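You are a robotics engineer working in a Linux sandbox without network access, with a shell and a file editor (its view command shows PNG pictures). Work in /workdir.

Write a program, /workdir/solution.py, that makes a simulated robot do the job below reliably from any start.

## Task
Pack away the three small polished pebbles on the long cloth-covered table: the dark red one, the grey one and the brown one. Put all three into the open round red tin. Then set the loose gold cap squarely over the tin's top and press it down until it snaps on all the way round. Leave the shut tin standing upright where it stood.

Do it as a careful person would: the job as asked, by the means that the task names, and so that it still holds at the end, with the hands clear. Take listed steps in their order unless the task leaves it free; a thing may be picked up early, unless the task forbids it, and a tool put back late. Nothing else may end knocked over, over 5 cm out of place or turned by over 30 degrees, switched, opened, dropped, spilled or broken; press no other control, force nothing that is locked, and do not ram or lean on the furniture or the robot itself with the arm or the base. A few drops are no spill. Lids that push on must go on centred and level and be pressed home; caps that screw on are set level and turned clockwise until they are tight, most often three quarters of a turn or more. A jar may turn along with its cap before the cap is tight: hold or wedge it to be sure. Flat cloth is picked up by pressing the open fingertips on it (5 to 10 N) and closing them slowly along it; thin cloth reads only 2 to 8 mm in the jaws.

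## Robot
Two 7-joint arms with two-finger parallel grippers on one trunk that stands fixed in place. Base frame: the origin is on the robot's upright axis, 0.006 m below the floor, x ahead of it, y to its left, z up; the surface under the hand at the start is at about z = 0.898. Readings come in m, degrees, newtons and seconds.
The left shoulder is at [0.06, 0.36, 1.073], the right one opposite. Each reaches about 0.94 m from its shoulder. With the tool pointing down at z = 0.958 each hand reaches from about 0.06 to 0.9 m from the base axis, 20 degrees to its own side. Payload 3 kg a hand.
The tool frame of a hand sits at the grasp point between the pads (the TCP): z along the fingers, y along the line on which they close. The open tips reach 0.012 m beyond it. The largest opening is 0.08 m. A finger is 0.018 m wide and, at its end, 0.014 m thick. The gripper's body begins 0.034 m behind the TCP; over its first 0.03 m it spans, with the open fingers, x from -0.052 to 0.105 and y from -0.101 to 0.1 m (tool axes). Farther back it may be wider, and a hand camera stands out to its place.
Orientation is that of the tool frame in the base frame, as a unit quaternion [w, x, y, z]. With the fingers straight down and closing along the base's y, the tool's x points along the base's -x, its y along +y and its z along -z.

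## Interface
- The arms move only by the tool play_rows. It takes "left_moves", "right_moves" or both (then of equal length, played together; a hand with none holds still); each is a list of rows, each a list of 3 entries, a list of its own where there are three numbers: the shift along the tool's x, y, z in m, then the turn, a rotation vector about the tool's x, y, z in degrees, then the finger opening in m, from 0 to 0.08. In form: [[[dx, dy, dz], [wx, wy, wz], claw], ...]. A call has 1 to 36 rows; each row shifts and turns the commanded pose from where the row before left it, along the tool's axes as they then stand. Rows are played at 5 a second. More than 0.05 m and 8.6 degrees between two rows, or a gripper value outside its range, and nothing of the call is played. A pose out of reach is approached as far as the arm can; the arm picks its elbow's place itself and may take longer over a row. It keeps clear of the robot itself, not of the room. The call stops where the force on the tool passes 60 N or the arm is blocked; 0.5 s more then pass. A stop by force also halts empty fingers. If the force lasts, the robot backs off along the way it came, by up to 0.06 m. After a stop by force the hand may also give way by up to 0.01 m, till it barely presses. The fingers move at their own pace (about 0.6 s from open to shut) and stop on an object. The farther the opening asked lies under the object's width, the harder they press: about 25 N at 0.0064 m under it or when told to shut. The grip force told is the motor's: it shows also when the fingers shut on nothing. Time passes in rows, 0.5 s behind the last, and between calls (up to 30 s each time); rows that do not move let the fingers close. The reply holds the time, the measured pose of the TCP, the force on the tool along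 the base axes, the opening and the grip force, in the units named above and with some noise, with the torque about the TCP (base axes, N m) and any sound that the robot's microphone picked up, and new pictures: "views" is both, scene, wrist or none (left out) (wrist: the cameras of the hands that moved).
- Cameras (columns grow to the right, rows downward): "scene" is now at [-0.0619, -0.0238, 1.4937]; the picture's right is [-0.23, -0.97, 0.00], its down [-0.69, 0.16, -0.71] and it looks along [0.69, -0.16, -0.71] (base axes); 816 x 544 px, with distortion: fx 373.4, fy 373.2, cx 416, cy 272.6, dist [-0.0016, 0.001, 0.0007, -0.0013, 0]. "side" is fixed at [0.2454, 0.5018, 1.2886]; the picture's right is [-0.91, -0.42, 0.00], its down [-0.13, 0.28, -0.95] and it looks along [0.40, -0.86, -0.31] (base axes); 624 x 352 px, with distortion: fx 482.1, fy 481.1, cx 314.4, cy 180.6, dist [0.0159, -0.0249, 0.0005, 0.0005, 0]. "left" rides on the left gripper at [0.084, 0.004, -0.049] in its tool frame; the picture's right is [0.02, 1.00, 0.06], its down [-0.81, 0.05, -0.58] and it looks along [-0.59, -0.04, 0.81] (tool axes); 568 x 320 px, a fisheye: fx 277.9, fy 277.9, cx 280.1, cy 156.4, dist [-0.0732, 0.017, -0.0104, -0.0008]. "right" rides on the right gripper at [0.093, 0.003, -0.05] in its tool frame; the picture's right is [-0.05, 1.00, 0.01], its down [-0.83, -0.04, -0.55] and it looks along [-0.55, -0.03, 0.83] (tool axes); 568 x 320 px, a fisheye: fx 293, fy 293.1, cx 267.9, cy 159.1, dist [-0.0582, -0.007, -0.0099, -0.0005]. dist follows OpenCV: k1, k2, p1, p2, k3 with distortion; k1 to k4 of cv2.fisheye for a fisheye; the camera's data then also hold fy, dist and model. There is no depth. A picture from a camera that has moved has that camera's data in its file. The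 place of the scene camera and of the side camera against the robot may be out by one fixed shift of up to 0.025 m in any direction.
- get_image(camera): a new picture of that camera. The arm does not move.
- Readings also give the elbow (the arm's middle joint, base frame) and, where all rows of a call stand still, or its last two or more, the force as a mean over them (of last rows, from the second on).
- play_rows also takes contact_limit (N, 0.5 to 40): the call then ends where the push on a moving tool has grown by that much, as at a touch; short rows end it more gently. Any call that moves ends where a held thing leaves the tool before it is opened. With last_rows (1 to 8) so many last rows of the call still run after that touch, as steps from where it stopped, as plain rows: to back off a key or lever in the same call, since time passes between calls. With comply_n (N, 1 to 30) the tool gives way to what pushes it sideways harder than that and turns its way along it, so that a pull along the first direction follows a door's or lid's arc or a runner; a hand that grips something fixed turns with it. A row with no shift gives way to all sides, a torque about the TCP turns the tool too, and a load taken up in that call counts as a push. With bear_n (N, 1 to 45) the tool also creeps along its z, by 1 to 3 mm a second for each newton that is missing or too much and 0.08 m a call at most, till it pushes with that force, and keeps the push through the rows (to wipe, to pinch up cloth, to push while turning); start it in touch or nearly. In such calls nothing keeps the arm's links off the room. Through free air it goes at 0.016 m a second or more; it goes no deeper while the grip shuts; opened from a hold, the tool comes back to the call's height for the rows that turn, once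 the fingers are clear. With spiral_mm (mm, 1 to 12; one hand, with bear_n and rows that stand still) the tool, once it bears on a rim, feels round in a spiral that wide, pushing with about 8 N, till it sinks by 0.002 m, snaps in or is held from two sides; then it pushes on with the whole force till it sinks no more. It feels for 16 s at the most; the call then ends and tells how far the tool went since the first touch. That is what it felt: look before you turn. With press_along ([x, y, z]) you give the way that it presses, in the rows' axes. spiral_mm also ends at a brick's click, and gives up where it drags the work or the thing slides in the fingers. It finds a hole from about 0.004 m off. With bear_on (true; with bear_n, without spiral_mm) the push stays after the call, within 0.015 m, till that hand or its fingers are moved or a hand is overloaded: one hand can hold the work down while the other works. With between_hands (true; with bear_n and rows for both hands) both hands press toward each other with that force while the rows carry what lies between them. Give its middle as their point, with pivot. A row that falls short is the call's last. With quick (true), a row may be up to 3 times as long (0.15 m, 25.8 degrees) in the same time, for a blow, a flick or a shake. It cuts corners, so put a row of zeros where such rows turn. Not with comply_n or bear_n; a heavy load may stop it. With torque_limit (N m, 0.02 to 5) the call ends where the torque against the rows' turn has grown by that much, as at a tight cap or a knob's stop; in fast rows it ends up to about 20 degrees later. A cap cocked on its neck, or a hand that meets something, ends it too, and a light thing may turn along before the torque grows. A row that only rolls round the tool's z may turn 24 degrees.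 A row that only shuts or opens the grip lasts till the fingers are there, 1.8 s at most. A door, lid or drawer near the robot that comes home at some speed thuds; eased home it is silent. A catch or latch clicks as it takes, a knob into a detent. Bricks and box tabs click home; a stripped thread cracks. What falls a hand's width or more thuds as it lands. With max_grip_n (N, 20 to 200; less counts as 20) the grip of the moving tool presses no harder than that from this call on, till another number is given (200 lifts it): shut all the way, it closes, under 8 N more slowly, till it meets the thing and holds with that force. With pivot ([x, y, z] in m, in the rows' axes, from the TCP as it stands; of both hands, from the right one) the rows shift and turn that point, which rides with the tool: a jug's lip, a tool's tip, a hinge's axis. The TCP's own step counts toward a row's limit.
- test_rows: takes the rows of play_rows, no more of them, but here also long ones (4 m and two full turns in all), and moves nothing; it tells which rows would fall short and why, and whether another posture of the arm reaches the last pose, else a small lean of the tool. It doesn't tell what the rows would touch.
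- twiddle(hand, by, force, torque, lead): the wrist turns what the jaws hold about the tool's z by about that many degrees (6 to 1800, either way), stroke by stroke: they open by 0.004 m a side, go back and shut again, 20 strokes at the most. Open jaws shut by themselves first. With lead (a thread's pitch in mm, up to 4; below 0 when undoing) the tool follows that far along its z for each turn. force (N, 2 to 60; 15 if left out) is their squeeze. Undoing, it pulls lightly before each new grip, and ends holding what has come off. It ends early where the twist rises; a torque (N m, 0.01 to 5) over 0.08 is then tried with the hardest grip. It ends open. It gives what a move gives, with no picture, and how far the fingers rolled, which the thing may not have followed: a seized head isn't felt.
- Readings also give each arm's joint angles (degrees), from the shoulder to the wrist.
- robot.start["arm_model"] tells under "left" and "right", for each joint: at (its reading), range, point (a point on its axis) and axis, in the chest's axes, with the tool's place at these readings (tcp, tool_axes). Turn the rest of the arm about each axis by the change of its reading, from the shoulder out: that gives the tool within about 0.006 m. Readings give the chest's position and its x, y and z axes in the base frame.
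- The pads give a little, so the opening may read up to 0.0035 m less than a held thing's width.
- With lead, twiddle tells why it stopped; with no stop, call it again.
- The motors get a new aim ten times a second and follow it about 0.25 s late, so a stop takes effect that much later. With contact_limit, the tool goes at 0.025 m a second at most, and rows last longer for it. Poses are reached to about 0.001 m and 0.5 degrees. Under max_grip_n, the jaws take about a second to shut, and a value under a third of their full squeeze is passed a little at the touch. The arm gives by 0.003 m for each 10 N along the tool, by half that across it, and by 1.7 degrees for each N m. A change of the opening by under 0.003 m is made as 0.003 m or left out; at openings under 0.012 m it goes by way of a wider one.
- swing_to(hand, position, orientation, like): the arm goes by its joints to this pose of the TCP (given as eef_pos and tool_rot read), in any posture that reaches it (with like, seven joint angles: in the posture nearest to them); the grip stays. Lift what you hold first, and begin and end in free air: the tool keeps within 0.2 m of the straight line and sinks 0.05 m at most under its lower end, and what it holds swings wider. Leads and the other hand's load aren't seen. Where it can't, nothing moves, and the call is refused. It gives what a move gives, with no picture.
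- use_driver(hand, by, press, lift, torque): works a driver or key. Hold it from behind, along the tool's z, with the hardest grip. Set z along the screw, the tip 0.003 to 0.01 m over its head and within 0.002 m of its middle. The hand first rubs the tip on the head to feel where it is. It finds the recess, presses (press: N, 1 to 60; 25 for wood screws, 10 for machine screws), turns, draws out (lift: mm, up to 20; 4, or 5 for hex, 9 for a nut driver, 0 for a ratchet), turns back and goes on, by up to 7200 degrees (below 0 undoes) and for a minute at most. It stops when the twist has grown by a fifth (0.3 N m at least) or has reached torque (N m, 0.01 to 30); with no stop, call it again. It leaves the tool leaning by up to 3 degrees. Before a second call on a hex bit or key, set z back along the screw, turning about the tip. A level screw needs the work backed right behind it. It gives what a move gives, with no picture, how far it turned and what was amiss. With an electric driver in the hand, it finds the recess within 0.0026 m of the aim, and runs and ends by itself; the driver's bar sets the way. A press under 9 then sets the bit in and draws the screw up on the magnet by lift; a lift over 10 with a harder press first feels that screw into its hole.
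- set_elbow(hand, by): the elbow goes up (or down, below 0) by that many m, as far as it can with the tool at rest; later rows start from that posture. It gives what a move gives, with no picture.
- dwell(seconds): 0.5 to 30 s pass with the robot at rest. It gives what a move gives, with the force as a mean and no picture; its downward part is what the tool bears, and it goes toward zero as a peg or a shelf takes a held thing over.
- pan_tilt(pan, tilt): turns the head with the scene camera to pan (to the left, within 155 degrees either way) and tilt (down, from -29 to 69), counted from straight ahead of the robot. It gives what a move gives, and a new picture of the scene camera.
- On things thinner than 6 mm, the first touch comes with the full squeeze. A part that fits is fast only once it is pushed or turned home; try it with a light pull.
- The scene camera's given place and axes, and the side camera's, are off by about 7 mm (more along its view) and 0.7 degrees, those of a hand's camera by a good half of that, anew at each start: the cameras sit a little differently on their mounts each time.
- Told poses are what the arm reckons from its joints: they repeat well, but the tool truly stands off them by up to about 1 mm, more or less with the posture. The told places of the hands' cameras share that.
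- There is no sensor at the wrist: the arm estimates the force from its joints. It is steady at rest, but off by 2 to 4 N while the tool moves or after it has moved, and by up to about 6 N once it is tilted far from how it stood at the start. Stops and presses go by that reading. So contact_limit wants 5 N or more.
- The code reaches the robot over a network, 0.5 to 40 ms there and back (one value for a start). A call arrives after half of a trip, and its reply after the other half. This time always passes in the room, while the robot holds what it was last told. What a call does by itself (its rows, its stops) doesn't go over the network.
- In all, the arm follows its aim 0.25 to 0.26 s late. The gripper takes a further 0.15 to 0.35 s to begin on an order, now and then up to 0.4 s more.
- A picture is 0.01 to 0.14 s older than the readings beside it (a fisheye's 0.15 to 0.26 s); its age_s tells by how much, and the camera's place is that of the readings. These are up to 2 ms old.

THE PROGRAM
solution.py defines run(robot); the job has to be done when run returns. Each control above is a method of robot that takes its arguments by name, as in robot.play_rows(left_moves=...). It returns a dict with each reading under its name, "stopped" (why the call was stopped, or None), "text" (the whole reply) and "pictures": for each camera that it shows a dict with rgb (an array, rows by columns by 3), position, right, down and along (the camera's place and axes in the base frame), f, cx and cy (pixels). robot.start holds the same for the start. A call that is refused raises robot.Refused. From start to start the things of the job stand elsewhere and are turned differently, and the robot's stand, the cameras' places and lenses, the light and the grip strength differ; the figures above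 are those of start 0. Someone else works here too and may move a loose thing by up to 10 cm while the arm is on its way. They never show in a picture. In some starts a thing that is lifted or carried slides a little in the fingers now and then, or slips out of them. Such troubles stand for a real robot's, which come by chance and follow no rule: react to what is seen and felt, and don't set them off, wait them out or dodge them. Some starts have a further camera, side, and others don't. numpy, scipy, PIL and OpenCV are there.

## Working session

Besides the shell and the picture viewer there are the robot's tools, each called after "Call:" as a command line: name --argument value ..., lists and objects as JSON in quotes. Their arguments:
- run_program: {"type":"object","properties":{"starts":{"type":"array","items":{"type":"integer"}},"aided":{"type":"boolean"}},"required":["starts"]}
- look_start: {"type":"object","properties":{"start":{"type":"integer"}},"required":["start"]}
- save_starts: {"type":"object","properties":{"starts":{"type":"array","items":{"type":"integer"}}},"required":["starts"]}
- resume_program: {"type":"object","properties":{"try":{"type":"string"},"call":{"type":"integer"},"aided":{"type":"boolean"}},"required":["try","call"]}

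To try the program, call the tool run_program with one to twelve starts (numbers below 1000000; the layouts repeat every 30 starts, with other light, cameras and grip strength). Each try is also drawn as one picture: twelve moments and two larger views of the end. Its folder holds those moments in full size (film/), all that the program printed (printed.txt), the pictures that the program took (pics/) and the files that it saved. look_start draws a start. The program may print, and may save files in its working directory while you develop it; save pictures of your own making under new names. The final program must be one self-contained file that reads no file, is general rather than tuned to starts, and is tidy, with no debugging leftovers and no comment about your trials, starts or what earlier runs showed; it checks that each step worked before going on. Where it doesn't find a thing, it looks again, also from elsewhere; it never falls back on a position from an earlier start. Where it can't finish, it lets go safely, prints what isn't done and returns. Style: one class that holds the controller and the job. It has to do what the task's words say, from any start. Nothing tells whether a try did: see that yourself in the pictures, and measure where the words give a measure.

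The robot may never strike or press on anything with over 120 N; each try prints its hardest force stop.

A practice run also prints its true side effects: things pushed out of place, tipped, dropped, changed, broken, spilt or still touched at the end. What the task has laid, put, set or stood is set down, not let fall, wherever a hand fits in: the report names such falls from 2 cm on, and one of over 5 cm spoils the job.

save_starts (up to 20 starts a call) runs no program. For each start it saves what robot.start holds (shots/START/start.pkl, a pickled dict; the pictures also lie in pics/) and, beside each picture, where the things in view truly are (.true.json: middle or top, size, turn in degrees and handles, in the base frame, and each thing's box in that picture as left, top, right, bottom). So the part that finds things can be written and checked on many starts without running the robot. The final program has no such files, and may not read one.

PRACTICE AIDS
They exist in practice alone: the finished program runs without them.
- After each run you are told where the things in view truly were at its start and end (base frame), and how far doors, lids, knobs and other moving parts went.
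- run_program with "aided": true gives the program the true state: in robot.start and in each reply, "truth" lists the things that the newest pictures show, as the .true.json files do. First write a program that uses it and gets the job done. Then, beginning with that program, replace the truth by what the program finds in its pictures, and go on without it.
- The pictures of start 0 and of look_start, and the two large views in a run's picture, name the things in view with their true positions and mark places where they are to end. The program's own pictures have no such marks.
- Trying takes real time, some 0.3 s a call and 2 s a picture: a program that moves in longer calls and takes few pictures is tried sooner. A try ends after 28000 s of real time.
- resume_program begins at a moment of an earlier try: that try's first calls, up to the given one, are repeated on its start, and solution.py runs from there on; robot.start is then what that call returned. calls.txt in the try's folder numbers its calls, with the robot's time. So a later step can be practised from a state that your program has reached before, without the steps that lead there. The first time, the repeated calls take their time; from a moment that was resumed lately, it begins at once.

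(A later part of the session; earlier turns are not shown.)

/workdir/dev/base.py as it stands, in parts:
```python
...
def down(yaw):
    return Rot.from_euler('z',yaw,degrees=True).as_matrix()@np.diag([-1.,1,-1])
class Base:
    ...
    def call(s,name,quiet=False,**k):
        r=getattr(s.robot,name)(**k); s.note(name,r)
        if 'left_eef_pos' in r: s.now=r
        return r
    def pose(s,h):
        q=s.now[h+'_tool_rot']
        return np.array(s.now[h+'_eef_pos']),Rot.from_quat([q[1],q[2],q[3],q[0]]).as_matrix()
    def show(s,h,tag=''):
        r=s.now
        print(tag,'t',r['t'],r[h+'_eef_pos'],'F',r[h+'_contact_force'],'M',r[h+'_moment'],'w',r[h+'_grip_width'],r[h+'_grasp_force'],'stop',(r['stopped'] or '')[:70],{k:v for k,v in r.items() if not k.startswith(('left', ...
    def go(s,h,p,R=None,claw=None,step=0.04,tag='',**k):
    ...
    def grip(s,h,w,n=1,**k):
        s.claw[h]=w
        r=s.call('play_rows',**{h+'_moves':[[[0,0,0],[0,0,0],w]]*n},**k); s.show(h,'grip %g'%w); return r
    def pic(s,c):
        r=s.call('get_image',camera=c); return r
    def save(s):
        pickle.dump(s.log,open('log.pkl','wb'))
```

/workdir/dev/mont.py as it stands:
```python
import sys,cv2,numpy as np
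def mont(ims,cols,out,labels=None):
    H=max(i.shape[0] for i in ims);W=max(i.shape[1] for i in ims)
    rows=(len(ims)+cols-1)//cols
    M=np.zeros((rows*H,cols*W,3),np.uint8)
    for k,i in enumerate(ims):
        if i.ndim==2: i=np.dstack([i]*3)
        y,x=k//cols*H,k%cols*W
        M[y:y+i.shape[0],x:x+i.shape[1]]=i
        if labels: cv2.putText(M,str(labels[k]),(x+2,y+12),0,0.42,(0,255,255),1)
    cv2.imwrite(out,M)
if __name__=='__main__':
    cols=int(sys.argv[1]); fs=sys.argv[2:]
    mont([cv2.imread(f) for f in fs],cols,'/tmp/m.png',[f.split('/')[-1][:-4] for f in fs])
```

Call:
run_program --starts '[1,3]' --aided true

```text
start 1: the program ran to its end; ended at 88 s after 59 calls; force stops 0; side effects: the hand isn't clear of tea tin/cap; picture: runs/003_start1/film.png
truly, at the start (base frame, m): garnet pebble middle [0.612, -0.133, 1.012], turned 19.0 degrees; tea tin middle [0.689, 0.013, 1.05], turned 29.0 degrees; quartz pebble middle [0.452, -0.252, 1.011], turned -84.0 degrees; jasper pebble middle [0.53, 0.184, 1.012], turned -68.0 degrees; lid middle [0.68, -0.27, 1.012], turned -9.0 degrees; charging pad middle [0.764, -0.439, 1.01], turned -4.0 degrees; sewing machine presser foot lever middle [0.659, -0.702, 1.135], slid to 0.0 (shut 0.0, open 0.015); sewing machine start button middle [0.63, -0.737, 1.184], slid to -0.0 (shut 0.0, open 0.003); charging pad plug middle [0.868, -0.606, 1.141], turned -94.0 degrees; sewing machine needle bar middle [0.666, -0.742, 1.136], slid to 0.0 (shut 0.0, open 0.021)
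truly, at the end (base frame, m): garnet pebble middle [0.687, 0.018, 1.017], turned -1.0 degrees; tea tin middle [0.691, 0.013, 1.05], turned 25.0 degrees; quartz pebble middle [0.452, -0.252, 1.011], turned -84.0 degrees; jasper pebble middle [0.53, 0.184, 1.012], turned -68.0 degrees; lid middle [0.691, 0.013, 1.091], turned -10.0 degrees; letter middle [0.771, 0.174, 1.003], its own corners [[0.693, 0.07, 1.003], [0.826, 0.056, 1.003], [0.849, 0.279, 1.003], [0.716, 0.293, 1.003]], 100% lying open; wrapped bundle middle [0.891, 0.207, 1.021], turned -9.0 degrees; book middle [0.631, 0.468, 1.024], turned 25.0 degrees; key ring middle [0.669, 0.443, 1.044], turned 53.0 degrees; book middle [0.685, 0.471, 1.036], turned 18.0 degrees; book middle [0.655, 0.462, 1.009], turned 21.0 degrees; diary middle [0.859, 0.408, 1.015], turned 156.0 degrees
truly, parts that move: sewing machine presser foot lever slides from 0 (shut) to 15 (open) mm: 0 at the start, 0 to 0 on the way, 0 at the end; sewing machine start button slides from 0 (shut) to 3 (open) mm: -0 at the start, -0 to -0 on the way, -0 at the end; sewing machine needle bar slides from 0 (shut) to 21 (open) mm: 0 at the start, 0 to 0 on the way, 0 at the end
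d by as mu {}
   TRUTH lid [0.689, 0.012, 1.093] -9.0 1 [1.083, 1.102]
   TRUTH tea tin [0.69, 0.013, 1.05] 28.0 0 [1.003, 1.097]
grip 0 t 64.0 [0.6899, 0.0126, 1.0986] F [-1.2, 0.0, 8.4] M [-0.23, -0.3, 0.01] w 0.0763 17.0 stop  {}
   TRUTH lid [0.689, 0.012, 1.092] -9.0 0 [1.083, 1.102]
   TRUTH tea tin [0.689, 0.013, 1.05] 28.0 0 [1.003, 1.097]
grip 0 t 66.1 [0.6899, 0.0127, 1.0985] F [-1.6, -0.3, 14.2] M [-0.31, -0.32, 0.01] w 0.0763 17.0 stop  {}
   TRUTH lid [0.689, 0.012, 1.092] -9.0 0 [1.083, 1.102]
   TRUTH tea tin [0.689, 0.013, 1.05] 28.0 0 [1.002, 1.097]
grip 0 t 68.2 [0.6902, 0.0126, 1.0979] F [-1.9, -0.8, 25.3] M [-0.34, -0.36, -0.01] w 0.0763 17.6 stop  {}
   TRUTH lid [0.689, 0.013, 1.092] -9.0 1 [1.082, 1.102]
   TRUTH tea tin [0.69, 0.013, 1.05] 28.0 0 [1.002, 1.097]
grip 0 t 69.5 [0.6901, 0.0129, 1.0747] F [-1.3, -0.3, 2.0] M [-0.32, -0.21, -0.2] w 0.0666 8.4 stop stopped in row 5 (right hand): the held thing left the tool; the comma {}
   TRUTH lid [0.689, 0.012, 1.092] -8.0 0 [1.083, 1.102]
   TRUTH tea tin [0.69, 0.012, 1.05] 28.0 0 [1.003, 1.097]
grip 0 t 71.7 [0.6902, 0.0131, 1.0674] F [-4.1, -2.3, 44.2] M [-0.56, 0.21, 0.14] w 0.0655 16.9 stop  {}
   TRUTH lid [0.69, 0.013, 1.092] -10.0 1 [1.082, 1.102]
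   TRUTH tea tin [0.69, 0.013, 1.05] 25.0 0 [1.003, 1.097]
grip 0.08 t 73.7 [0.6912, 0.0127, 1.0681] F [0.1, -1.2, 0.6] M [-0.19, -0.14, -0.14] w 0.0799 0.1 stop  {}
 go [0.69  0.013 1.147] t 74.6 [0.6902, 0.0127, 1.1166] F [-1.0, -1.6, -0.2] M [-0.06, -0.11, -0.24] w 0.0799 0.1 stop  {}
   TRUTH lid [0.691, 0.013, 1.092] -10.0 0 [1.083, 1.101]
   TRUTH tea tin [0.691, 0.013, 1.05] 25.0 0 [1.003, 1.097]
grip 0 t 79.3 [0.6898, 0.0128, 1.1167] F [-1.0, -0.9, 0.7] M [-0.02, -0.13, -0.18] w 0.0 0.2 stop  {}
 go [0.69  0.013 1.077] t 80.8 [0.6897, 0.0128, 1.1146] F [-0.9, 0.0, 1.8] M [-0.11, -0.15, -0.05] w 0.0 0.0 stop stopped in row 5 (right hand): the force on the tool changed by as muc {}
grip 0 t 82.9 [0.6899, 0.0132, 1.1142] F [-1.9, -0.7, 15.8] M [-0.11, -0.17, -0.04] w 0.0 0.2 stop  {}
grip 0 t 85.0 [0.6897, 0.0128, 1.1139] F [-1.0, 0.4, 30.1] M [-0.14, -0.16, -0.03] w 0.0 0.0 stop  {}
grip 0 t 87.1 [0.6896, 0.0129, 1.1128] F [-4.3, -2.1, 44.5] M [-0.29, 0.0, -0.01] w 0.0 0.1 stop  {'heard': 'snap'}
 go [0.69  0.013 1.147] t 87.8 [0.6912, 0.0132, 1.1173] F [-0.8, 0.0, 0.3] M [-0.26, -0.04, -0.13] w 0.0 0.1 stop  {}
   TRUTH lid [0.691, 0.013, 1.091] -10.0 0 [1.082, 1.1]
   TRUTH tea tin [0.691, 0.013, 1.05] 25.0 0 [1.003, 1.097]

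start 3: the program ran to its end; ended at 90 s after 59 calls; force stops 0; side effects: the hand isn't clear of tea tin/cap; picture: runs/003_start3/film.png
truly, at the start (base frame, m): garnet pebble middle [0.625, -0.179, 0.882], turned 118.0 degrees; tea tin middle [0.581, 0.106, 0.912], turned 134.0 degrees; quartz pebble middle [0.674, 0.219, 0.881], turned -145.0 degrees; jasper pebble middle [0.633, 0.191, 0.882], turned 157.0 degrees; wall switch craft lamp rocker middle [0.909, 0.387, 1.212], turned to 5.0 degrees (shut -5.0, open 5.0); wall switch living lamp rocker middle [0.907, 0.416, 1.212], turned to 5.0 degrees (shut -5.0, open 5.0); floor heating thermostat plus button middle [0.899, 0.462, 1.183], slid to -0.0 (shut 0.0, open 0.003); copper round bell middle [0.866, 0.494, 1.259], turned to -0.0 degrees (shut -14.0, open 14.0); floor heating thermostat minus button middle [0.897, 0.486, 1.183], slid to -0.0 (shut 0.0, open 0.003); letter middle [0.788, 0.267, 0.874], its own corners [[0.735, 0.165, 0.874], [0.851, 0.172, 0.874], [0.841, 0.368, 0.874], [0.724, 0.362, 0.874]], 100% lying open; key ring middle [0.706, 0.479, 0.908], turned 36.0 degrees; floor heating thermostat power button middle [0.895, 0.51, 1.183], slid to -0.0 (shut 0.0, open 0.003); lid middle [0.751, -0.135, 0.881], turned 1.0 degrees; book middle [0.726, 0.497, 0.901], turned 1.0 degrees; book middle [0.685, 0.509, 0.891], turned 8.0 degrees; book middle [0.702, 0.497, 0.879], turned 4.0 degrees
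truly, at the end (base frame, m): garnet pebble middle [0.59, 0.104, 0.883], turned 167.0 degrees; tea tin middle [0.588, 0.112, 0.912], turned 133.0 degrees; quartz pebble middle [0.674, 0.219, 0.881], turned -145.0 degrees; jasper pebble middle [0.633, 0.191, 0.882], turned 157.0 degrees; lid middle [0.588, 0.112, 0.946], turned 0.0 degrees; letter middle [0.788, 0.267, 0.874], its own corners [[0.735, 0.165, 0.874], [0.851, 0.172, 0.874], [0.841, 0.368, 0.874], [0.724, 0.362, 0.874]], 100% lying open; wrapped bundle middle [0.887, 0.3, 0.891], turned 15.0 degrees; key ring middle [0.706, 0.479, 0.908], turned 36.0 degrees; book middle [0.702, 0.497, 0.879], turned 4.0 degrees; book middle [0.726, 0.497, 0.901], turned 1.0 degrees; book middle [0.685, 0.509, 0.891], turned 8.0 degrees
truly, parts that move: wall switch craft lamp rocker turns from -5 (shut) to 5 (open) degrees: 5 at the start, 5 to 5 on the way, 5 at the end; wall switch living lamp rocker turns from -5 (shut) to 5 (open) degrees: 5 at the start, 5 to 5 on the way, 5 at the end; floor heating thermostat plus button slides from 0 (shut) to 3 (open) mm: -0 at the start, -0 to -0 on the way, -0 at the end; copper round bell turns from -14 (shut) to 14 (open) degrees: -0 at the start, -0 to -0 on the way, -0 at the end; floor heating thermostat minus button slides from 0 (shut) to 3 (open) mm: -0 at the start, -0 to -0 on the way, -0 at the end; floor heating thermostat power button slides from 0 (shut) to 3 (open) mm: -0 at the start, -0 to -0 on the way, -0 at the end; sewing machine start button slides from 0 (shut) to 3 (open) mm: -0 at the start, -0 to -0 on the way, -0 at the end; sewing machine presser foot lever slides from 0 (shut) to 14 (open) mm: 0 at the start, 0 to 0 on the way, 0 at the end
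 0.0609 16.5 stop stopped in row 21 (right hand): the force on the tool changed by as mu {}
   TRUTH lid [0.582, 0.108, 0.947] 1.0 0 [0.94, 0.955]
   TRUTH tea tin [0.582, 0.108, 0.912] 134.0 0 [0.874, 0.951]
grip 0 t 63.2 [0.5827, 0.1078, 0.9548] F [-0.9, -1.5, 8.0] M [0.03, 0.05, -0.25] w 0.0609 16.8 stop  {}
   TRUTH lid [0.582, 0.108, 0.947] 1.0 0 [0.939, 0.955]
   TRUTH tea tin [0.582, 0.108, 0.912] 134.0 0 [0.874, 0.951]
grip 0 t 65.3 [0.5829, 0.108, 0.9538] F [-0.3, -0.9, 14.6] M [-0.05, 0.14, -0.22] w 0.0609 16.3 stop  {'heard': 'snap'}
   TRUTH lid [0.582, 0.108, 0.946] 1.0 0 [0.938, 0.954]
   TRUTH tea tin [0.582, 0.108, 0.912] 134.0 0 [0.874, 0.951]
grip 0 t 67.5 [0.5834, 0.1084, 0.9536] F [-1.8, -2.4, 25.1] M [-0.22, 0.2, -0.2] w 0.0609 16.3 stop  {}
   TRUTH lid [0.583, 0.109, 0.946] 1.0 0 [0.938, 0.954]
   TRUTH tea tin [0.583, 0.109, 0.912] 134.0 0 [0.874, 0.951]
grip 0 t 69.7 [0.5845, 0.1098, 0.9528] F [-2.7, -1.4, 35.4] M [-0.08, 0.12, -0.11] w 0.0609 17.2 stop  {}
   TRUTH lid [0.584, 0.11, 0.946] 1.0 0 [0.939, 0.953]
   TRUTH tea tin [0.584, 0.11, 0.912] 133.0 0 [0.874, 0.951]
grip 0 t 71.8 [0.585, 0.1105, 0.9476] F [-1.2, -1.0, 45.1] M [-0.12, 0.2, -0.14] w 0.0611 17.3 stop  {}
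   TRUTH lid [0.585, 0.111, 0.946] 0.0 0 [0.939, 0.953]
   TRUTH tea tin [0.585, 0.111, 0.912] 133.0 0 [0.874, 0.95]
grip 0.08 t 74.3 [0.5864, 0.1105, 0.9477] F [1.0, -1.1, 0.6] M [0.0, 0.17, -0.09] w 0.08 0.0 stop  {}
 go [0.582 0.108 1.001] t 75.2 [0.579, 0.1057, 0.9734] F [0.0, 0.1, -0.8] M [-0.02, 0.27, -0.1] w 0.08 0.1 stop  {}
   TRUTH lid [0.586, 0.111, 0.946] 0.0 0 [0.939, 0.954]
   TRUTH tea tin [0.586, 0.111, 0.912] 133.0 0 [0.874, 0.951]
grip 0 t 80.8 [0.5789, 0.1057, 0.9737] F [0.5, 0.2, 0.3] M [-0.01, 0.33, -0.13] w 0.0 12.0 stop  {}
 go [0.582 0.108 0.931] t 82.7 [0.58, 0.1062, 0.9656] F [-0.2, 0.3, 1.7] M [-0.39, 0.26, -0.24] w 0.0 11.3 stop stopped in row 7 (right hand): the force on the tool changed by as muc {}
grip 0 t 84.8 [0.5802, 0.1065, 0.9652] F [-1.8, -0.4, 15.2] M [-0.32, 0.14, -0.29] w 0.0 11.4 stop  {}
grip 0 t 86.9 [0.581, 0.1077, 0.9654] F [-1.2, -1.3, 29.6] M [-0.34, 0.26, -0.28] w 0.0 11.9 stop  {}
grip 0 t 89.0 [0.5818, 0.1089, 0.9651] F [-1.6, -0.3, 43.9] M [-0.37, 0.28, -0.28] w 0.0 11.9 stop  {}
 go [0.582 0.108 1.001] t 89.9 [0.5806, 0.1051, 0.9719] F [0.4, -0.3, 0.5] M [-0.14, 0.27, -0.11] w 0.0 11.5 stop  {}
   TRUTH lid [0.588, 0.112, 0.946] 0.0 0 [0.939, 0.954]
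   TRUTH tea tin [0.588, 0.112, 0.912] 133.0 0 [0.874, 0.951]
```

```bash
cd /workdir/runs; head -48 003_start1/printed.txt | cut -c1-135; grep -E 'depth|TRUTH' 003_start3/printed.txt | head -16; cat 003_start1/calls.txt | tail -8 | cut -c1-300
```

```text
   TRUTH tea tin [0.689, 0.013, 1.05] 29.0 0 [1.003, 1.097]
   TRUTH lid [0.68, -0.27, 1.012] -9.0 0 [1.003, 1.021]
 go [0.4   0.45  1.333] t 2.4 [0.3998, 0.4507, 1.333] F [-2.1, -0.8, 1.1] M [0.14, -0.18, 0.1] w 0.0799 0.0 stop  {}
 go [0.689 0.013 1.127] t 5.3 [0.6886, 0.0136, 1.1276] F [-0.3, -0.3, -0.8] M [-0.16, -0.19, -0.23] w 0.0 32.5 stop  {}
grip 0 t 6.0 [0.6884, 0.0127, 1.1273] F [-0.4, 0.2, -1.0] M [-0.21, -0.16, -0.23] w 0.0 32.2 stop  {}
 go [0.689 0.013 1.057] t 11.6 [0.6887, 0.0121, 1.063] F [-1.7, -0.2, -1.2] M [-0.2, -0.3, -0.13] w 0.0 32.3 stop stopped in row 24 (ri
   depth of tip 0 0.04600000000000004
 go [0.689 0.013 1.127] t 12.5 [0.6888, 0.0135, 1.1267] F [-1.0, 0.0, -0.9] M [-0.18, -0.13, -0.07] w 0.0 32.7 stop  {}
grip 0.014 t 13.4 [0.6887, 0.0135, 1.1269] F [-1.4, 0.2, -0.7] M [-0.2, -0.13, -0.12] w 0.014 0.0 stop  {}
 go [0.689 0.013 1.057] t 17.4 [0.6891, 0.0136, 1.0812] F [-0.1, -1.9, 1.0] M [0.04, -0.05, -0.05] w 0.014 0.1 stop stopped in row 18 (
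   depth of tip 0.014 0.027800000000000047
 go [0.689 0.013 1.127] t 18.3 [0.689, 0.0132, 1.1273] F [-0.9, -0.8, -0.8] M [0.01, -0.04, -0.02] w 0.014 0.0 stop  {}
grip 0.02 t 19.4 [0.6888, 0.0127, 1.1272] F [-0.6, -0.2, -0.4] M [-0.07, 0.08, -0.07] w 0.0202 0.0 stop  {}
 go [0.689 0.013 1.057] t 23.3 [0.689, 0.0135, 1.0862] F [-1.9, -1.5, 1.4] M [-0.07, -0.2, -0.01] w 0.0198 0.0 stop stopped in row 17 (
   depth of tip 0.02 0.02279999999999993
 go [0.689 0.013 1.127] t 24.2 [0.6887, 0.0119, 1.1275] F [-1.3, -2.9, 0.5] M [0.14, -0.29, -0.19] w 0.0202 0.0 stop  {}
grip 0.026 t 25.3 [0.6888, 0.0123, 1.1267] F [-1.0, -2.9, -0.2] M [0.2, -0.3, -0.15] w 0.0259 0.1 stop  {}
 go [0.689 0.013 1.057] t 28.8 [0.6889, 0.0128, 1.0915] F [-1.8, -0.6, 0.9] M [-0.12, -0.17, 0.01] w 0.0259 0.1 stop stopped in row 15 
   depth of tip 0.026 0.01750000000000007
 go [0.689 0.013 1.127] t 29.5 [0.6894, 0.0121, 1.1267] F [0.4, 0.0, -1.3] M [-0.23, -0.12, -0.22] w 0.0259 0.1 stop  {}
grip 0.032 t 30.6 [0.6891, 0.0121, 1.1268] F [-0.2, -1.1, -0.8] M [-0.06, -0.17, -0.21] w 0.032 0.1 stop  {}
 go [0.689 0.013 1.057] t 32.9 [0.689, 0.0128, 1.1096] F [0.7, 0.5, 0.2] M [-0.32, -0.09, -0.1] w 0.032 0.1 stop stopped in row 9 (righ
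   depth of tip 0.032 -0.0005999999999999339
 go [0.689 0.013 1.127] t 33.6 [0.6891, 0.0124, 1.1266] F [0.0, -0.2, 0.0] M [-0.18, -0.12, -0.22] w 0.032 0.1 stop  {}
 go [ 0.612 -0.133  1.127] t 35.8 [0.6134, -0.1322, 1.1281] F [-2.5, -3.0, -0.3] M [0.05, -0.31, -0.15] w 0.05 0.0 stop  {}
 go [ 0.612 -0.133  1.018] t 36.9 [0.6121, -0.1322, 1.0187] F [-1.0, 0.1, 0.3] M [-0.15, -0.11, -0.01] w 0.05 0.2 stop  {}
grip 0 t 40.0 [0.6106, -0.1332, 1.0182] F [-0.1, -0.1, 0.3] M [-0.06, -0.02, 0.02] w 0.0238 16.9 stop  {}
 go [ 0.612 -0.133  1.127] t 41.1 [0.6125, -0.1336, 1.1272] F [-0.6, -0.7, -0.5] M [-0.12, -0.08, -0.23] w 0.0238 17.5 stop  {}
 go [0.689 0.013 1.127] t 42.7 [0.689, 0.0145, 1.1273] F [-1.0, -0.9, 0.8] M [-0.07, -0.18, -0.14] w 0.0238 17.7 stop  {}
 go [0.689 0.013 1.112] t 43.5 [0.6888, 0.012, 1.1108] F [-0.8, -1.0, -1.5] M [0.0, -0.21, -0.15] w 0.0238 17.6 stop  {}
grip 0.035 t 45.0 [0.6886, 0.0118, 1.1113] F [-1.5, -0.4, -1.6] M [-0.1, -0.26, -0.16] w 0.0349 0.1 stop  {}
 go [0.774 0.013 1.147] t 46.2 [0.7213, 0.0113, 1.1246] F [-0.9, -1.3, -1.1] M [-0.04, -0.22, -0.25] w 0.0349 0.1 stop  {}
   TRUTH garnet pebble [0.691, 0.019, 1.016] 5.0 32 [0.998, 1.035]
   TRUTH tea tin [0.69, 0.013, 1.05] 28.0 0 [1.003, 1.097]
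 go [ 0.68  -0.27   1.127] t 48.7 [0.6808, -0.2695, 1.1273] F [0.2, -0.7, 0.1] M [-0.22, -0.1, -0.18] w 0.0799 0.0 stop  {}
 go [ 0.68  -0.27   1.043] t 49.8 [0.6794, -0.2701, 1.0429] F [-1.7, -0.2, 0.7] M [-0.18, -0.24, -0.06] w 0.0799 0.1 stop  {}
 go [ 0.68  -0.27   1.018] t 52.1 [0.681, -0.2702, 1.0176] F [-2.5, -0.4, 2.4] M [-0.09, -0.42, -0.05] w 0.0799 0.0 stop  {}
grip 0 t 53.4 [0.6811, -0.2702, 1.0178] F [-2.5, -0.4, 2.4] M [-0.09, -0.44, -0.05] w 0.0763 17.0 stop  {}
   TRUTH lid [0.68, -0.271, 1.012] -9.0 0 [1.003, 1.021]
 go [ 0.68  -0.27   1.137] t 54.5 [0.6798, -0.2705, 1.137] F [-0.6, -1.2, 0.1] M [-0.12, -0.28, -0.06] w 0.0763 16.7 stop  {}
   TRUTH lid [0.679, -0.271, 1.131] -9.0 0 [1.121, 1.14]
 go [0.69  0.013 1.137] t 56.6 [0.6918, 0.0123, 1.1385] F [-2.2, 0.3, -0.5] M [-0.24, -0.41, -0.11] w 0.0763 17.2 stop  {}
   TRUTH lid [0.691, 0.012, 1.132] -9.0 1 [1.123, 1.142]
   TRUTH tea tin [0.69, 0.013, 1.05] 28.0 0 [1.003, 1.097]
 go [0.69  0.013 1.077] t 61.9 [0.69, 0.0126, 1.0989] F [-1.0, 0.1, 0.5] M [-0.01, -0.39, -0.01] w 0.0763 16.6 stop stopped in row 24 (
   TRUTH lid [0.689, 0.012, 1.093] -9.0 1 [1.083, 1.102]
   TRUTH tea tin [0.69, 0.013, 1.05] 28.0 0 [1.003, 1.097]
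grip 0 t 64.0 [0.6899, 0.0126, 1.0986] F [-1.2, 0.0, 8.4] M [-0.23, -0.3, 0.01] w 0.0763 17.0 stop  {}
   TRUTH tea tin [0.581, 0.106, 0.912] 134.0 0 [0.874, 0.951]
   TRUTH lid [0.751, -0.135, 0.881] 1.0 0 [0.874, 0.889]
   depth of tip 0 0.030999999999999917
   depth of tip 0.014 0.018000000000000016
   depth of tip 0.02 0.00019999999999997797
   depth of tip 0.026 0.00039999999999995595
   depth of tip 0.032 0.00019999999999997797
   TRUTH garnet pebble [0.584, 0.099, 0.883] 168.0 125 [0.867, 0.898]
   TRUTH tea tin [0.582, 0.108, 0.912] 134.0 0 [0.874, 0.951]
   TRUTH lid [0.751, -0.134, 0.881] 1.0 0 [0.874, 0.889]
   TRUTH lid [0.751, -0.135, 0.983] 1.0 0 [0.975, 0.99]
   TRUTH lid [0.581, 0.108, 0.983] 1.0 0 [0.976, 0.991]
   TRUTH tea tin [0.582, 0.108, 0.912] 134.0 0 [0.874, 0.951]
   TRUTH lid [0.582, 0.108, 0.947] 1.0 0 [0.94, 0.955]
   TRUTH tea tin [0.582, 0.108, 0.912] 134.0 0 [0.874, 0.951]
   TRUTH lid [0.582, 0.108, 0.947] 1.0 0 [0.939, 0.955]
52 74.6 s get_image
53 79.3 s play_rows
54 80.8 s play_rows
55 82.9 s play_rows
56 85.0 s play_rows
57 87.1 s play_rows
58 87.8 s play_rows
59 87.8 s get_image
```

```bash
cd /workdir/runs; python3 - <<'E'
import pickle
for r in ('003_start1','003_start3'):
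    L=pickle.load(open(r+'/log.pkl','rb'))
    for i,(n,x) in enumerate(L):
        t=[l for l in x['text'].split('\n') if not l.startswith(('left_','right_','chest','head','t:','taken','right joints','left joints','stopped in'))]
        if t: print(r,i,t, x['stopped'])
    print([k for k in L[-2][1]])
E
```

```text
003_start1 25 ['right hand out of reach, approached as far as the arm can: row 2 (row 2: the arm is stretched; short by 0.027 m and 0.0 degrees)'] None
003_start1 57 ['heard: snap'] None
['stopped', 'text', 't', 'left_eef_pos', 'left_tool_rot', 'left_contact_force', 'left_moment', 'left_grip_width', 'left_grasp_force', 'left_joint angles', 'left_elbow', 'right_eef_pos', 'right_tool_rot', 'right_contact_force', 'right_moment', 'right_grip_width', 'right_grasp_force', 'right_joint angles', 'right_elbow', "right joints allow a turn about the tool's z of", 'chest position', 'chest axes', 'head pan, tilt', 'truth', 'pictures']
003_start3 42 ['heard: snap'] None
['stopped', 'text', 't', 'left_eef_pos', 'left_tool_rot', 'left_contact_force', 'left_moment', 'left_grip_width', 'left_grasp_force', 'left_joint angles', 'left_elbow', 'right_eef_pos', 'right_tool_rot', 'right_contact_force', 'right_moment', 'right_grip_width', 'right_grasp_force', 'right_joint angles', 'right_elbow', "right joints allow a turn about the tool's z of", 'chest position', 'chest axes', 'head pan, tilt', 'truth', 'pictures']
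```

```bash
cd /workdir/runs/003_start1/pics; ls *right.png; python3 /workdir/dev/mont.py 3 $(ls *right.png | sed -n '2p;3p;4p;5p;6p;7p;8p;14p;15p')
```

```text
000_right.png
034_right.png
037_right.png
040_right.png
042_right.png
044_right.png
046_right.png
049_right.png
051_right.png
053_right.png
056_right.png
058_right.png
060_right.png
064_right.png
073_right.png
```

View /tmp/m.png

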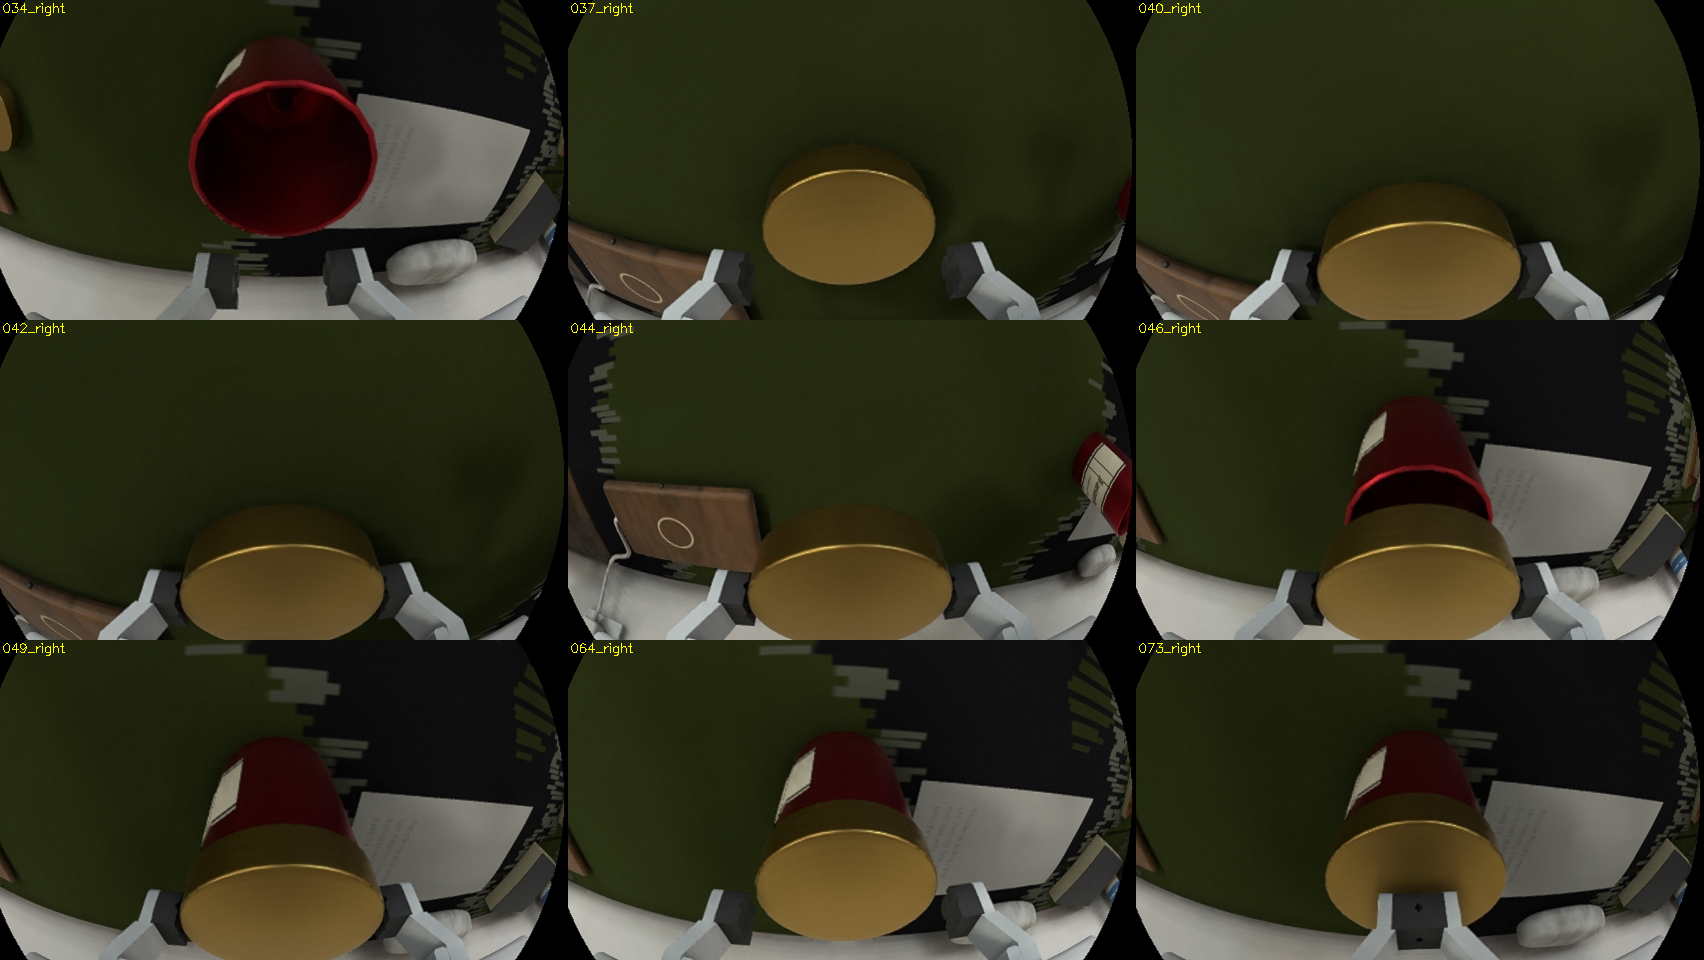

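```bash
cd /workdir; cat > dev/e3.py <<'E'
def run(robot):
    b=Base(robot); T=b.T
    def tt(*n):
        print('   TRUTH',[(k,T[k]['centre'],T[k]['tilt']) for k in n])
    def rel(d,n=1,tag='',**k):
        R=b.pose(h)[1]
        b.call('play_rows',**{h+'_moves':[[(R.T@np.array(d,float)/n).tolist(),[0,0,0],b.claw[h]]]*n},**k); b.show(h,'rel %s'%(np.round(d,4),))
    def fine(p):
        for i in range(4):
            e=np.array(p)-b.pose(h)[0]
            if np.linalg.norm(e)<0.0003: break
            rel(e,n=int(np.linalg.norm(e)/0.04)+1)
    try:
        h='right'
        tin=np.array(T['tea tin']['centre']); z0,top=T['tea tin']['foot_top_z']
        lid=np.array(T['lid']['centre']); lh=T['lid']['size'][2]
        b.go('left',[0.40,0.45,z0+0.33])
        b.call('pan_tilt',pan=-10,tilt=5)
        for yaw in (-90,0,90,180):
            b.go(h,[0.36,-0.1,1.40],down(yaw+20),claw=0.04); b.pic('scene')
        b.go(h,[0.45,-0.2,1.2],down(90))
        b.call('pan_tilt',pan=0,tilt=40)
        b.go(h,[lid[0],lid[1],top+0.03],down(0),claw=0.08)
        b.go(h,[lid[0],lid[1],z0+0.015],down(0)); fine([lid[0],lid[1],z0+0.015])
        b.grip(h,0,max_grip_n=20)
        rel([0,0,top+0.03-z0-0.015],n=3)
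        for off in ((0.002,0),(0,0.002),(-0.003,0),(0,-0.003),(0.0045,0),(0,0.0045)):
            b.pic('scene'); tt('lid','tea tin')
            d=np.array(T['tea tin']['centre'])-T['lid']['centre']
            p=b.pose(h)[0]+d+[off[0],off[1],0]; p[2]=top+0.025
            print('OFFSET',off)
            fine(p); b.pic('scene'); tt('lid','tea tin')
            rel([0,0,-0.04],n=20,contact_limit=6); b.pic('scene'); tt('lid','tea tin')
            if b.pose(h)[0][2]>top+0.009:
                r=b.grip(h,0,n=3,bear_n=8,spiral_mm=5); print(r['text'].split('\n')[-1]); b.pic('scene'); tt('lid','tea tin')
            rel([0,0,0.03])
        rel([0,0,0.02])
        fine([lid[0],lid[1],top+0.04]); fine([lid[0],lid[1],z0+0.017]); b.grip(h,0.08); rel([0,0,0.03]); b.grip(h,0)
        rel([0,0,-0.03],n=10,contact_limit=6)
        b.grip(h,0,n=8,bear_n=45)
        rel([0,0,0]); rel([0,0,0.002]); rel([0,0,0.005]); rel([0,0,0.005]); rel([0,0,0.01]); rel([0,0,0.02])
        rel([0,0,-0.05],n=15,contact_limit=6)
        rel([0,0,-0.03],n=20,contact_limit=40); rel([0,0,0]); rel([0,0,0.03])
        rel([0,0,-0.05],n=15,contact_limit=6)
        for i in range(7):
            rel([0,0,-0.003])
            if b.now[h+'_contact_force'][2]>45: break
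        rel([0,0,0.04])
    finally:
        b.save()
E
cat dev/base.py dev/e3.py > solution.py
```

```text
(no output)
```

Call:
run_program --starts '[18]' --aided true

```text
start 18: the program ran to its end; ended at 125 s after 107 calls; force stops 5, the hardest at 60 N; side effects: sewing was pushed out of place; warmer was pushed out of place; sonic was pushed out of place; printer was pushed out of place; sewing cord was pushed out of place; sewing foot was changed; picture: runs/004_start18/film.png
truly, at the start (base frame, m): garnet pebble middle [0.545, -0.136, 0.922], turned 160.0 degrees; tea tin middle [0.549, 0.022, 0.954], turned 123.0 degrees; quartz pebble middle [0.75, -0.169, 0.921], turned 145.0 degrees; jasper pebble middle [0.753, -0.045, 0.921], turned 42.0 degrees; lid middle [0.659, -0.261, 0.921], turned -4.0 degrees; wall switch craft lamp rocker middle [0.898, 0.228, 1.261], turned to 5.0 degrees (shut -5.0, open 5.0)
truly, at the end (base frame, m): garnet pebble middle [0.545, -0.136, 0.922], turned 160.0 degrees; tea tin middle [0.549, 0.022, 0.954], turned 123.0 degrees; quartz pebble middle [0.75, -0.169, 0.921], turned 145.0 degrees; jasper pebble middle [0.753, -0.045, 0.921], turned 42.0 degrees; lid middle [0.659, -0.262, 0.921], turned -2.0 degrees; charging pad middle [0.735, -0.426, 0.92], turned -5.0 degrees; charging pad cord middle [0.789, -0.557, 0.94]; charging pad plug middle [0.825, -0.579, 1.039], turned -95.0 degrees; lid middle [0.644, 0.735, 1.147], turned -25.0 degrees; letter middle [0.753, 0.129, 0.914], its own corners [[0.681, 0.036, 0.914], [0.8, 0.021, 0.914], [0.825, 0.222, 0.914], [0.706, 0.237, 0.914]], 100% lying open; book middle [0.671, 0.429, 0.931], turned 17.0 degrees; key ring middle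 [0.698, 0.402, 0.948], turned 45.0 degrees; stiff felt patch middle [0.43, -0.62, 0.915], turned 35.0 degrees; book middle [0.691, 0.419, 0.919], turned 13.0 degrees; book middle [0.717, 0.424, 0.941], turned 10.0 degrees; water bottle middle [0.644, 0.735, 1.032], turned -25.0 degrees
truly, parts that move: wall switch craft lamp rocker turns from -5 (shut) to 5 (open) degrees: 5 at the start, 5 to 5 on the way, 5 at the end; sewing machine presser foot lever slides from 0 (shut) to 14 (open) mm: 0 at the start, 0 to 14 on the way, 14 at the end; sewing machine needle bar slides from 0 (shut) to 19 (open) mm: 0 at the start, 0 to 2.8 on the way, 2.8 at the end; sewing machine start button slides from 0 (shut) to 3 (open) mm: -0 at the start, -0 to -0 on the way, -0 at the end; sewing machine stitch dial turns from 0 (shut) to 120 (open) degrees: 0 at the start, 0 to 0 on the way, 0 at the end
, -0.09] w 0.0 8.1 stop  {'stops so far': '5, the hardest at 60 N'}
rel [0.   0.   0.02] t 108.8 [0.6591, -0.2621, 0.9602] F [1.2, 0.0, -1.2] M [-0.09, 0.11, 0.05] w 0.0 8.6 stop  {'stops so far': '5, the hardest at 60 N'}
rel [ 0.    0.   -0.05] t 110.9 [0.6598, -0.2623, 0.9424] F [-0.5, -0.1, 1.7] M [-0.02, -0.07, 0.14] w 0.0 8.7 stop stopped in row 8 (right hand): the force on the tool changed by as muc {'stops so far': '5, the hardest at 60 N'}
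rel [ 0.    0.   -0.03] t 114.7 [0.6604, -0.2619, 0.9418] F [0.3, -0.2, 3.9] M [0.22, 0.05, 0.26] w 0.0 8.4 stop stopped in row 16 (right hand): the force on the tool changed by as mu {'stops so far': '5, the hardest at 60 N'}
rel [0 0 0] t 115.4 [0.6599, -0.2619, 0.9418] F [0.6, -0.9, 4.4] M [0.22, 0.04, 0.17] w 0.0 8.0 stop  {'stops so far': '5, the hardest at 60 N'}
rel [0.   0.   0.03] t 116.3 [0.6586, -0.2618, 0.9707] F [-0.7, 0.4, -0.9] M [-0.24, -0.22, 0.0] w 0.0 8.8 stop  {'stops so far': '5, the hardest at 60 N'}
rel [ 0.    0.   -0.05] t 119.0 [0.659, -0.2623, 0.9425] F [0.0, 0.1, 0.4] M [-0.08, 0.07, -0.02] w 0.0 8.2 stop stopped in row 11 (right hand): the force on the tool changed by as mu {'stops so far': '5, the hardest at 60 N'}
rel [ 0.     0.    -0.003] t 119.7 [0.6594, -0.2622, 0.9418] F [-0.9, 0.1, 5.1] M [-0.07, -0.06, -0.03] w 0.0 8.1 stop  {'stops so far': '5, the hardest at 60 N'}
rel [ 0.     0.    -0.003] t 120.4 [0.6596, -0.2621, 0.9415] F [-0.6, -0.6, 11.4] M [0.03, 0.03, 0.02] w 0.0 8.1 stop  {'stops so far': '5, the hardest at 60 N'}
rel [ 0.     0.    -0.003] t 121.1 [0.6596, -0.2621, 0.9413] F [-1.5, -0.9, 14.9] M [0.03, 0.08, 0.03] w 0.0 8.7 stop  {'stops so far': '5, the hardest at 60 N'}
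rel [ 0.     0.    -0.003] t 121.9 [0.6597, -0.2621, 0.9413] F [-3.9, -1.6, 20.9] M [0.05, 0.13, 0.01] w 0.0 8.7 stop  {'stops so far': '5, the hardest at 60 N'}
rel [ 0.     0.    -0.003] t 122.6 [0.6597, -0.2621, 0.9412] F [-5.8, -2.2, 26.8] M [0.03, 0.22, 0.03] w 0.0 8.0 stop  {'stops so far': '5, the hardest at 60 N'}
rel [ 0.     0.    -0.003] t 123.3 [0.6597, -0.2621, 0.9412] F [-7.7, -2.9, 32.3] M [0.06, 0.28, 0.03] w 0.0 8.4 stop  {'stops so far': '5, the hardest at 60 N'}
rel [ 0.     0.    -0.003] t 124.0 [0.6599, -0.262, 0.9411] F [-9.3, -3.5, 37.9] M [0.05, 0.23, 0.08] w 0.0 8.5 stop  {'stops so far': '5, the hardest at 60 N'}
rel [0.   0.   0.04] t 124.8 [0.6583, -0.2617, 0.9599] F [-0.4, -1.8, -0.9] M [0.08, -0.14, -0.05] w 0.0 8.9 stop  {'stops so far': '5, the hardest at 60 N'}
```

```bash
cd /workdir/runs/004_start18; sed -e 's/ M \[[^]]*\]//' -e 's/{.*//' printed.txt | cut -c1-140 > /tmp/p.txt; sed -n '7,18p' /tmp/p.txt; echo ...; tail -22 /tmp/p.txt | head -10; cd pics; python3 /workdir/dev/mont.py 2 $(ls *scene.png | sed -n '3,6p')
```

```text
 go [ 0.659 -0.261  1.025] t 23.6 [0.6594, -0.2605, 1.0248] F [0.0, -0.4, 0.8] w 0.08 0.0 stop  
 go [ 0.659 -0.261  0.928] t 24.8 [0.6593, -0.2611, 0.9282] F [0.8, -0.4, 2.1] w 0.08 0.1 stop  
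rel [-0.0003  0.0001 -0.0002] t 25.5 [0.6593, -0.2612, 0.9283] F [0.8, -0.4, 1.8] w 0.08 0.0 stop  
rel [-0.0003  0.0002 -0.0003] t 26.2 [0.6587, -0.2612, 0.9275] F [1.5, -0.7, 1.3] w 0.08 0.2 stop  
rel [0.0003 0.0002 0.0005] t 26.9 [0.6588, -0.2612, 0.9288] F [1.5, -0.3, 0.7] w 0.08 0.1 stop  
rel [ 0.0002  0.0002 -0.0008] t 27.6 [0.6587, -0.2613, 0.9278] F [1.6, -0.2, 0.9] w 0.08 0.1 stop  
grip 0 t 29.6 [0.6586, -0.2612, 0.9277] F [1.7, -0.3, 0.8] w 0.0654 17.7 stop  
rel [0.    0.    0.097] t 30.7 [0.6586, -0.2603, 1.0243] F [0.4, -0.4, -2.2] w 0.0654 17.7 stop  
   TRUTH [('lid', [0.644, 0.735, 1.147], 0), ('tea tin', [0.549, 0.022, 0.954], 0)]
OFFSET (0.002, 0)
rel [-0.093  -0.713  -0.0043] t 33.0 [0.6213, -0.5579, 1.0234] F [0.9, 1.3, -0.7] w 0.0654 17.7 stop stopped in row 9 (right hand): the forc
rel [-0.0557 -0.4154 -0.0034] t 34.2 [0.614, -0.6186, 1.0243] F [-0.9, -0.9, -0.8] w 0.0654 18.2 stop stopped in row 4 (right hand): the for
...
grip 0 t 99.9 [0.658, -0.2608, 0.96] F [0.1, 0.2, -0.4] w 0.0 7.9 stop  
rel [ 0.    0.   -0.03] t 102.1 [0.659, -0.2602, 0.9423] F [-0.4, -0.7, 3.5] w 0.0 8.7 stop stopped in row 8 (right hand): the force on the 
grip 0 t 104.3 [0.6594, -0.2601, 0.941] F [-12.1, -1.6, 46.4] w 0.0 8.9 stop  
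rel [0 0 0] t 105.0 [0.6594, -0.2601, 0.941] F [-12.1, -1.5, 46.3] w 0.0 8.1 stop  
rel [0.    0.    0.002] t 105.7 [0.6613, -0.2605, 0.941] F [-2.9, -0.9, 36.9] w 0.0 8.0 stop  
rel [0.    0.    0.005] t 106.4 [0.6614, -0.2605, 0.9411] F [-0.5, -0.1, 30.0] w 0.0 8.2 stop  
rel [0.    0.    0.005] t 107.2 [0.6614, -0.2605, 0.9412] F [-0.5, 0.8, 21.3] w 0.0 7.8 stop  
rel [0.   0.   0.01] t 107.9 [0.6594, -0.2621, 0.942] F [0.3, -0.3, 4.6] w 0.0 8.1 stop  
rel [0.   0.   0.02] t 108.8 [0.6591, -0.2621, 0.9602] F [1.2, 0.0, -1.2] w 0.0 8.6 stop  
rel [ 0.    0.   -0.05] t 110.9 [0.6598, -0.2623, 0.9424] F [-0.5, -0.1, 1.7] w 0.0 8.7 stop stopped in row 8 (right hand): the force on the
```

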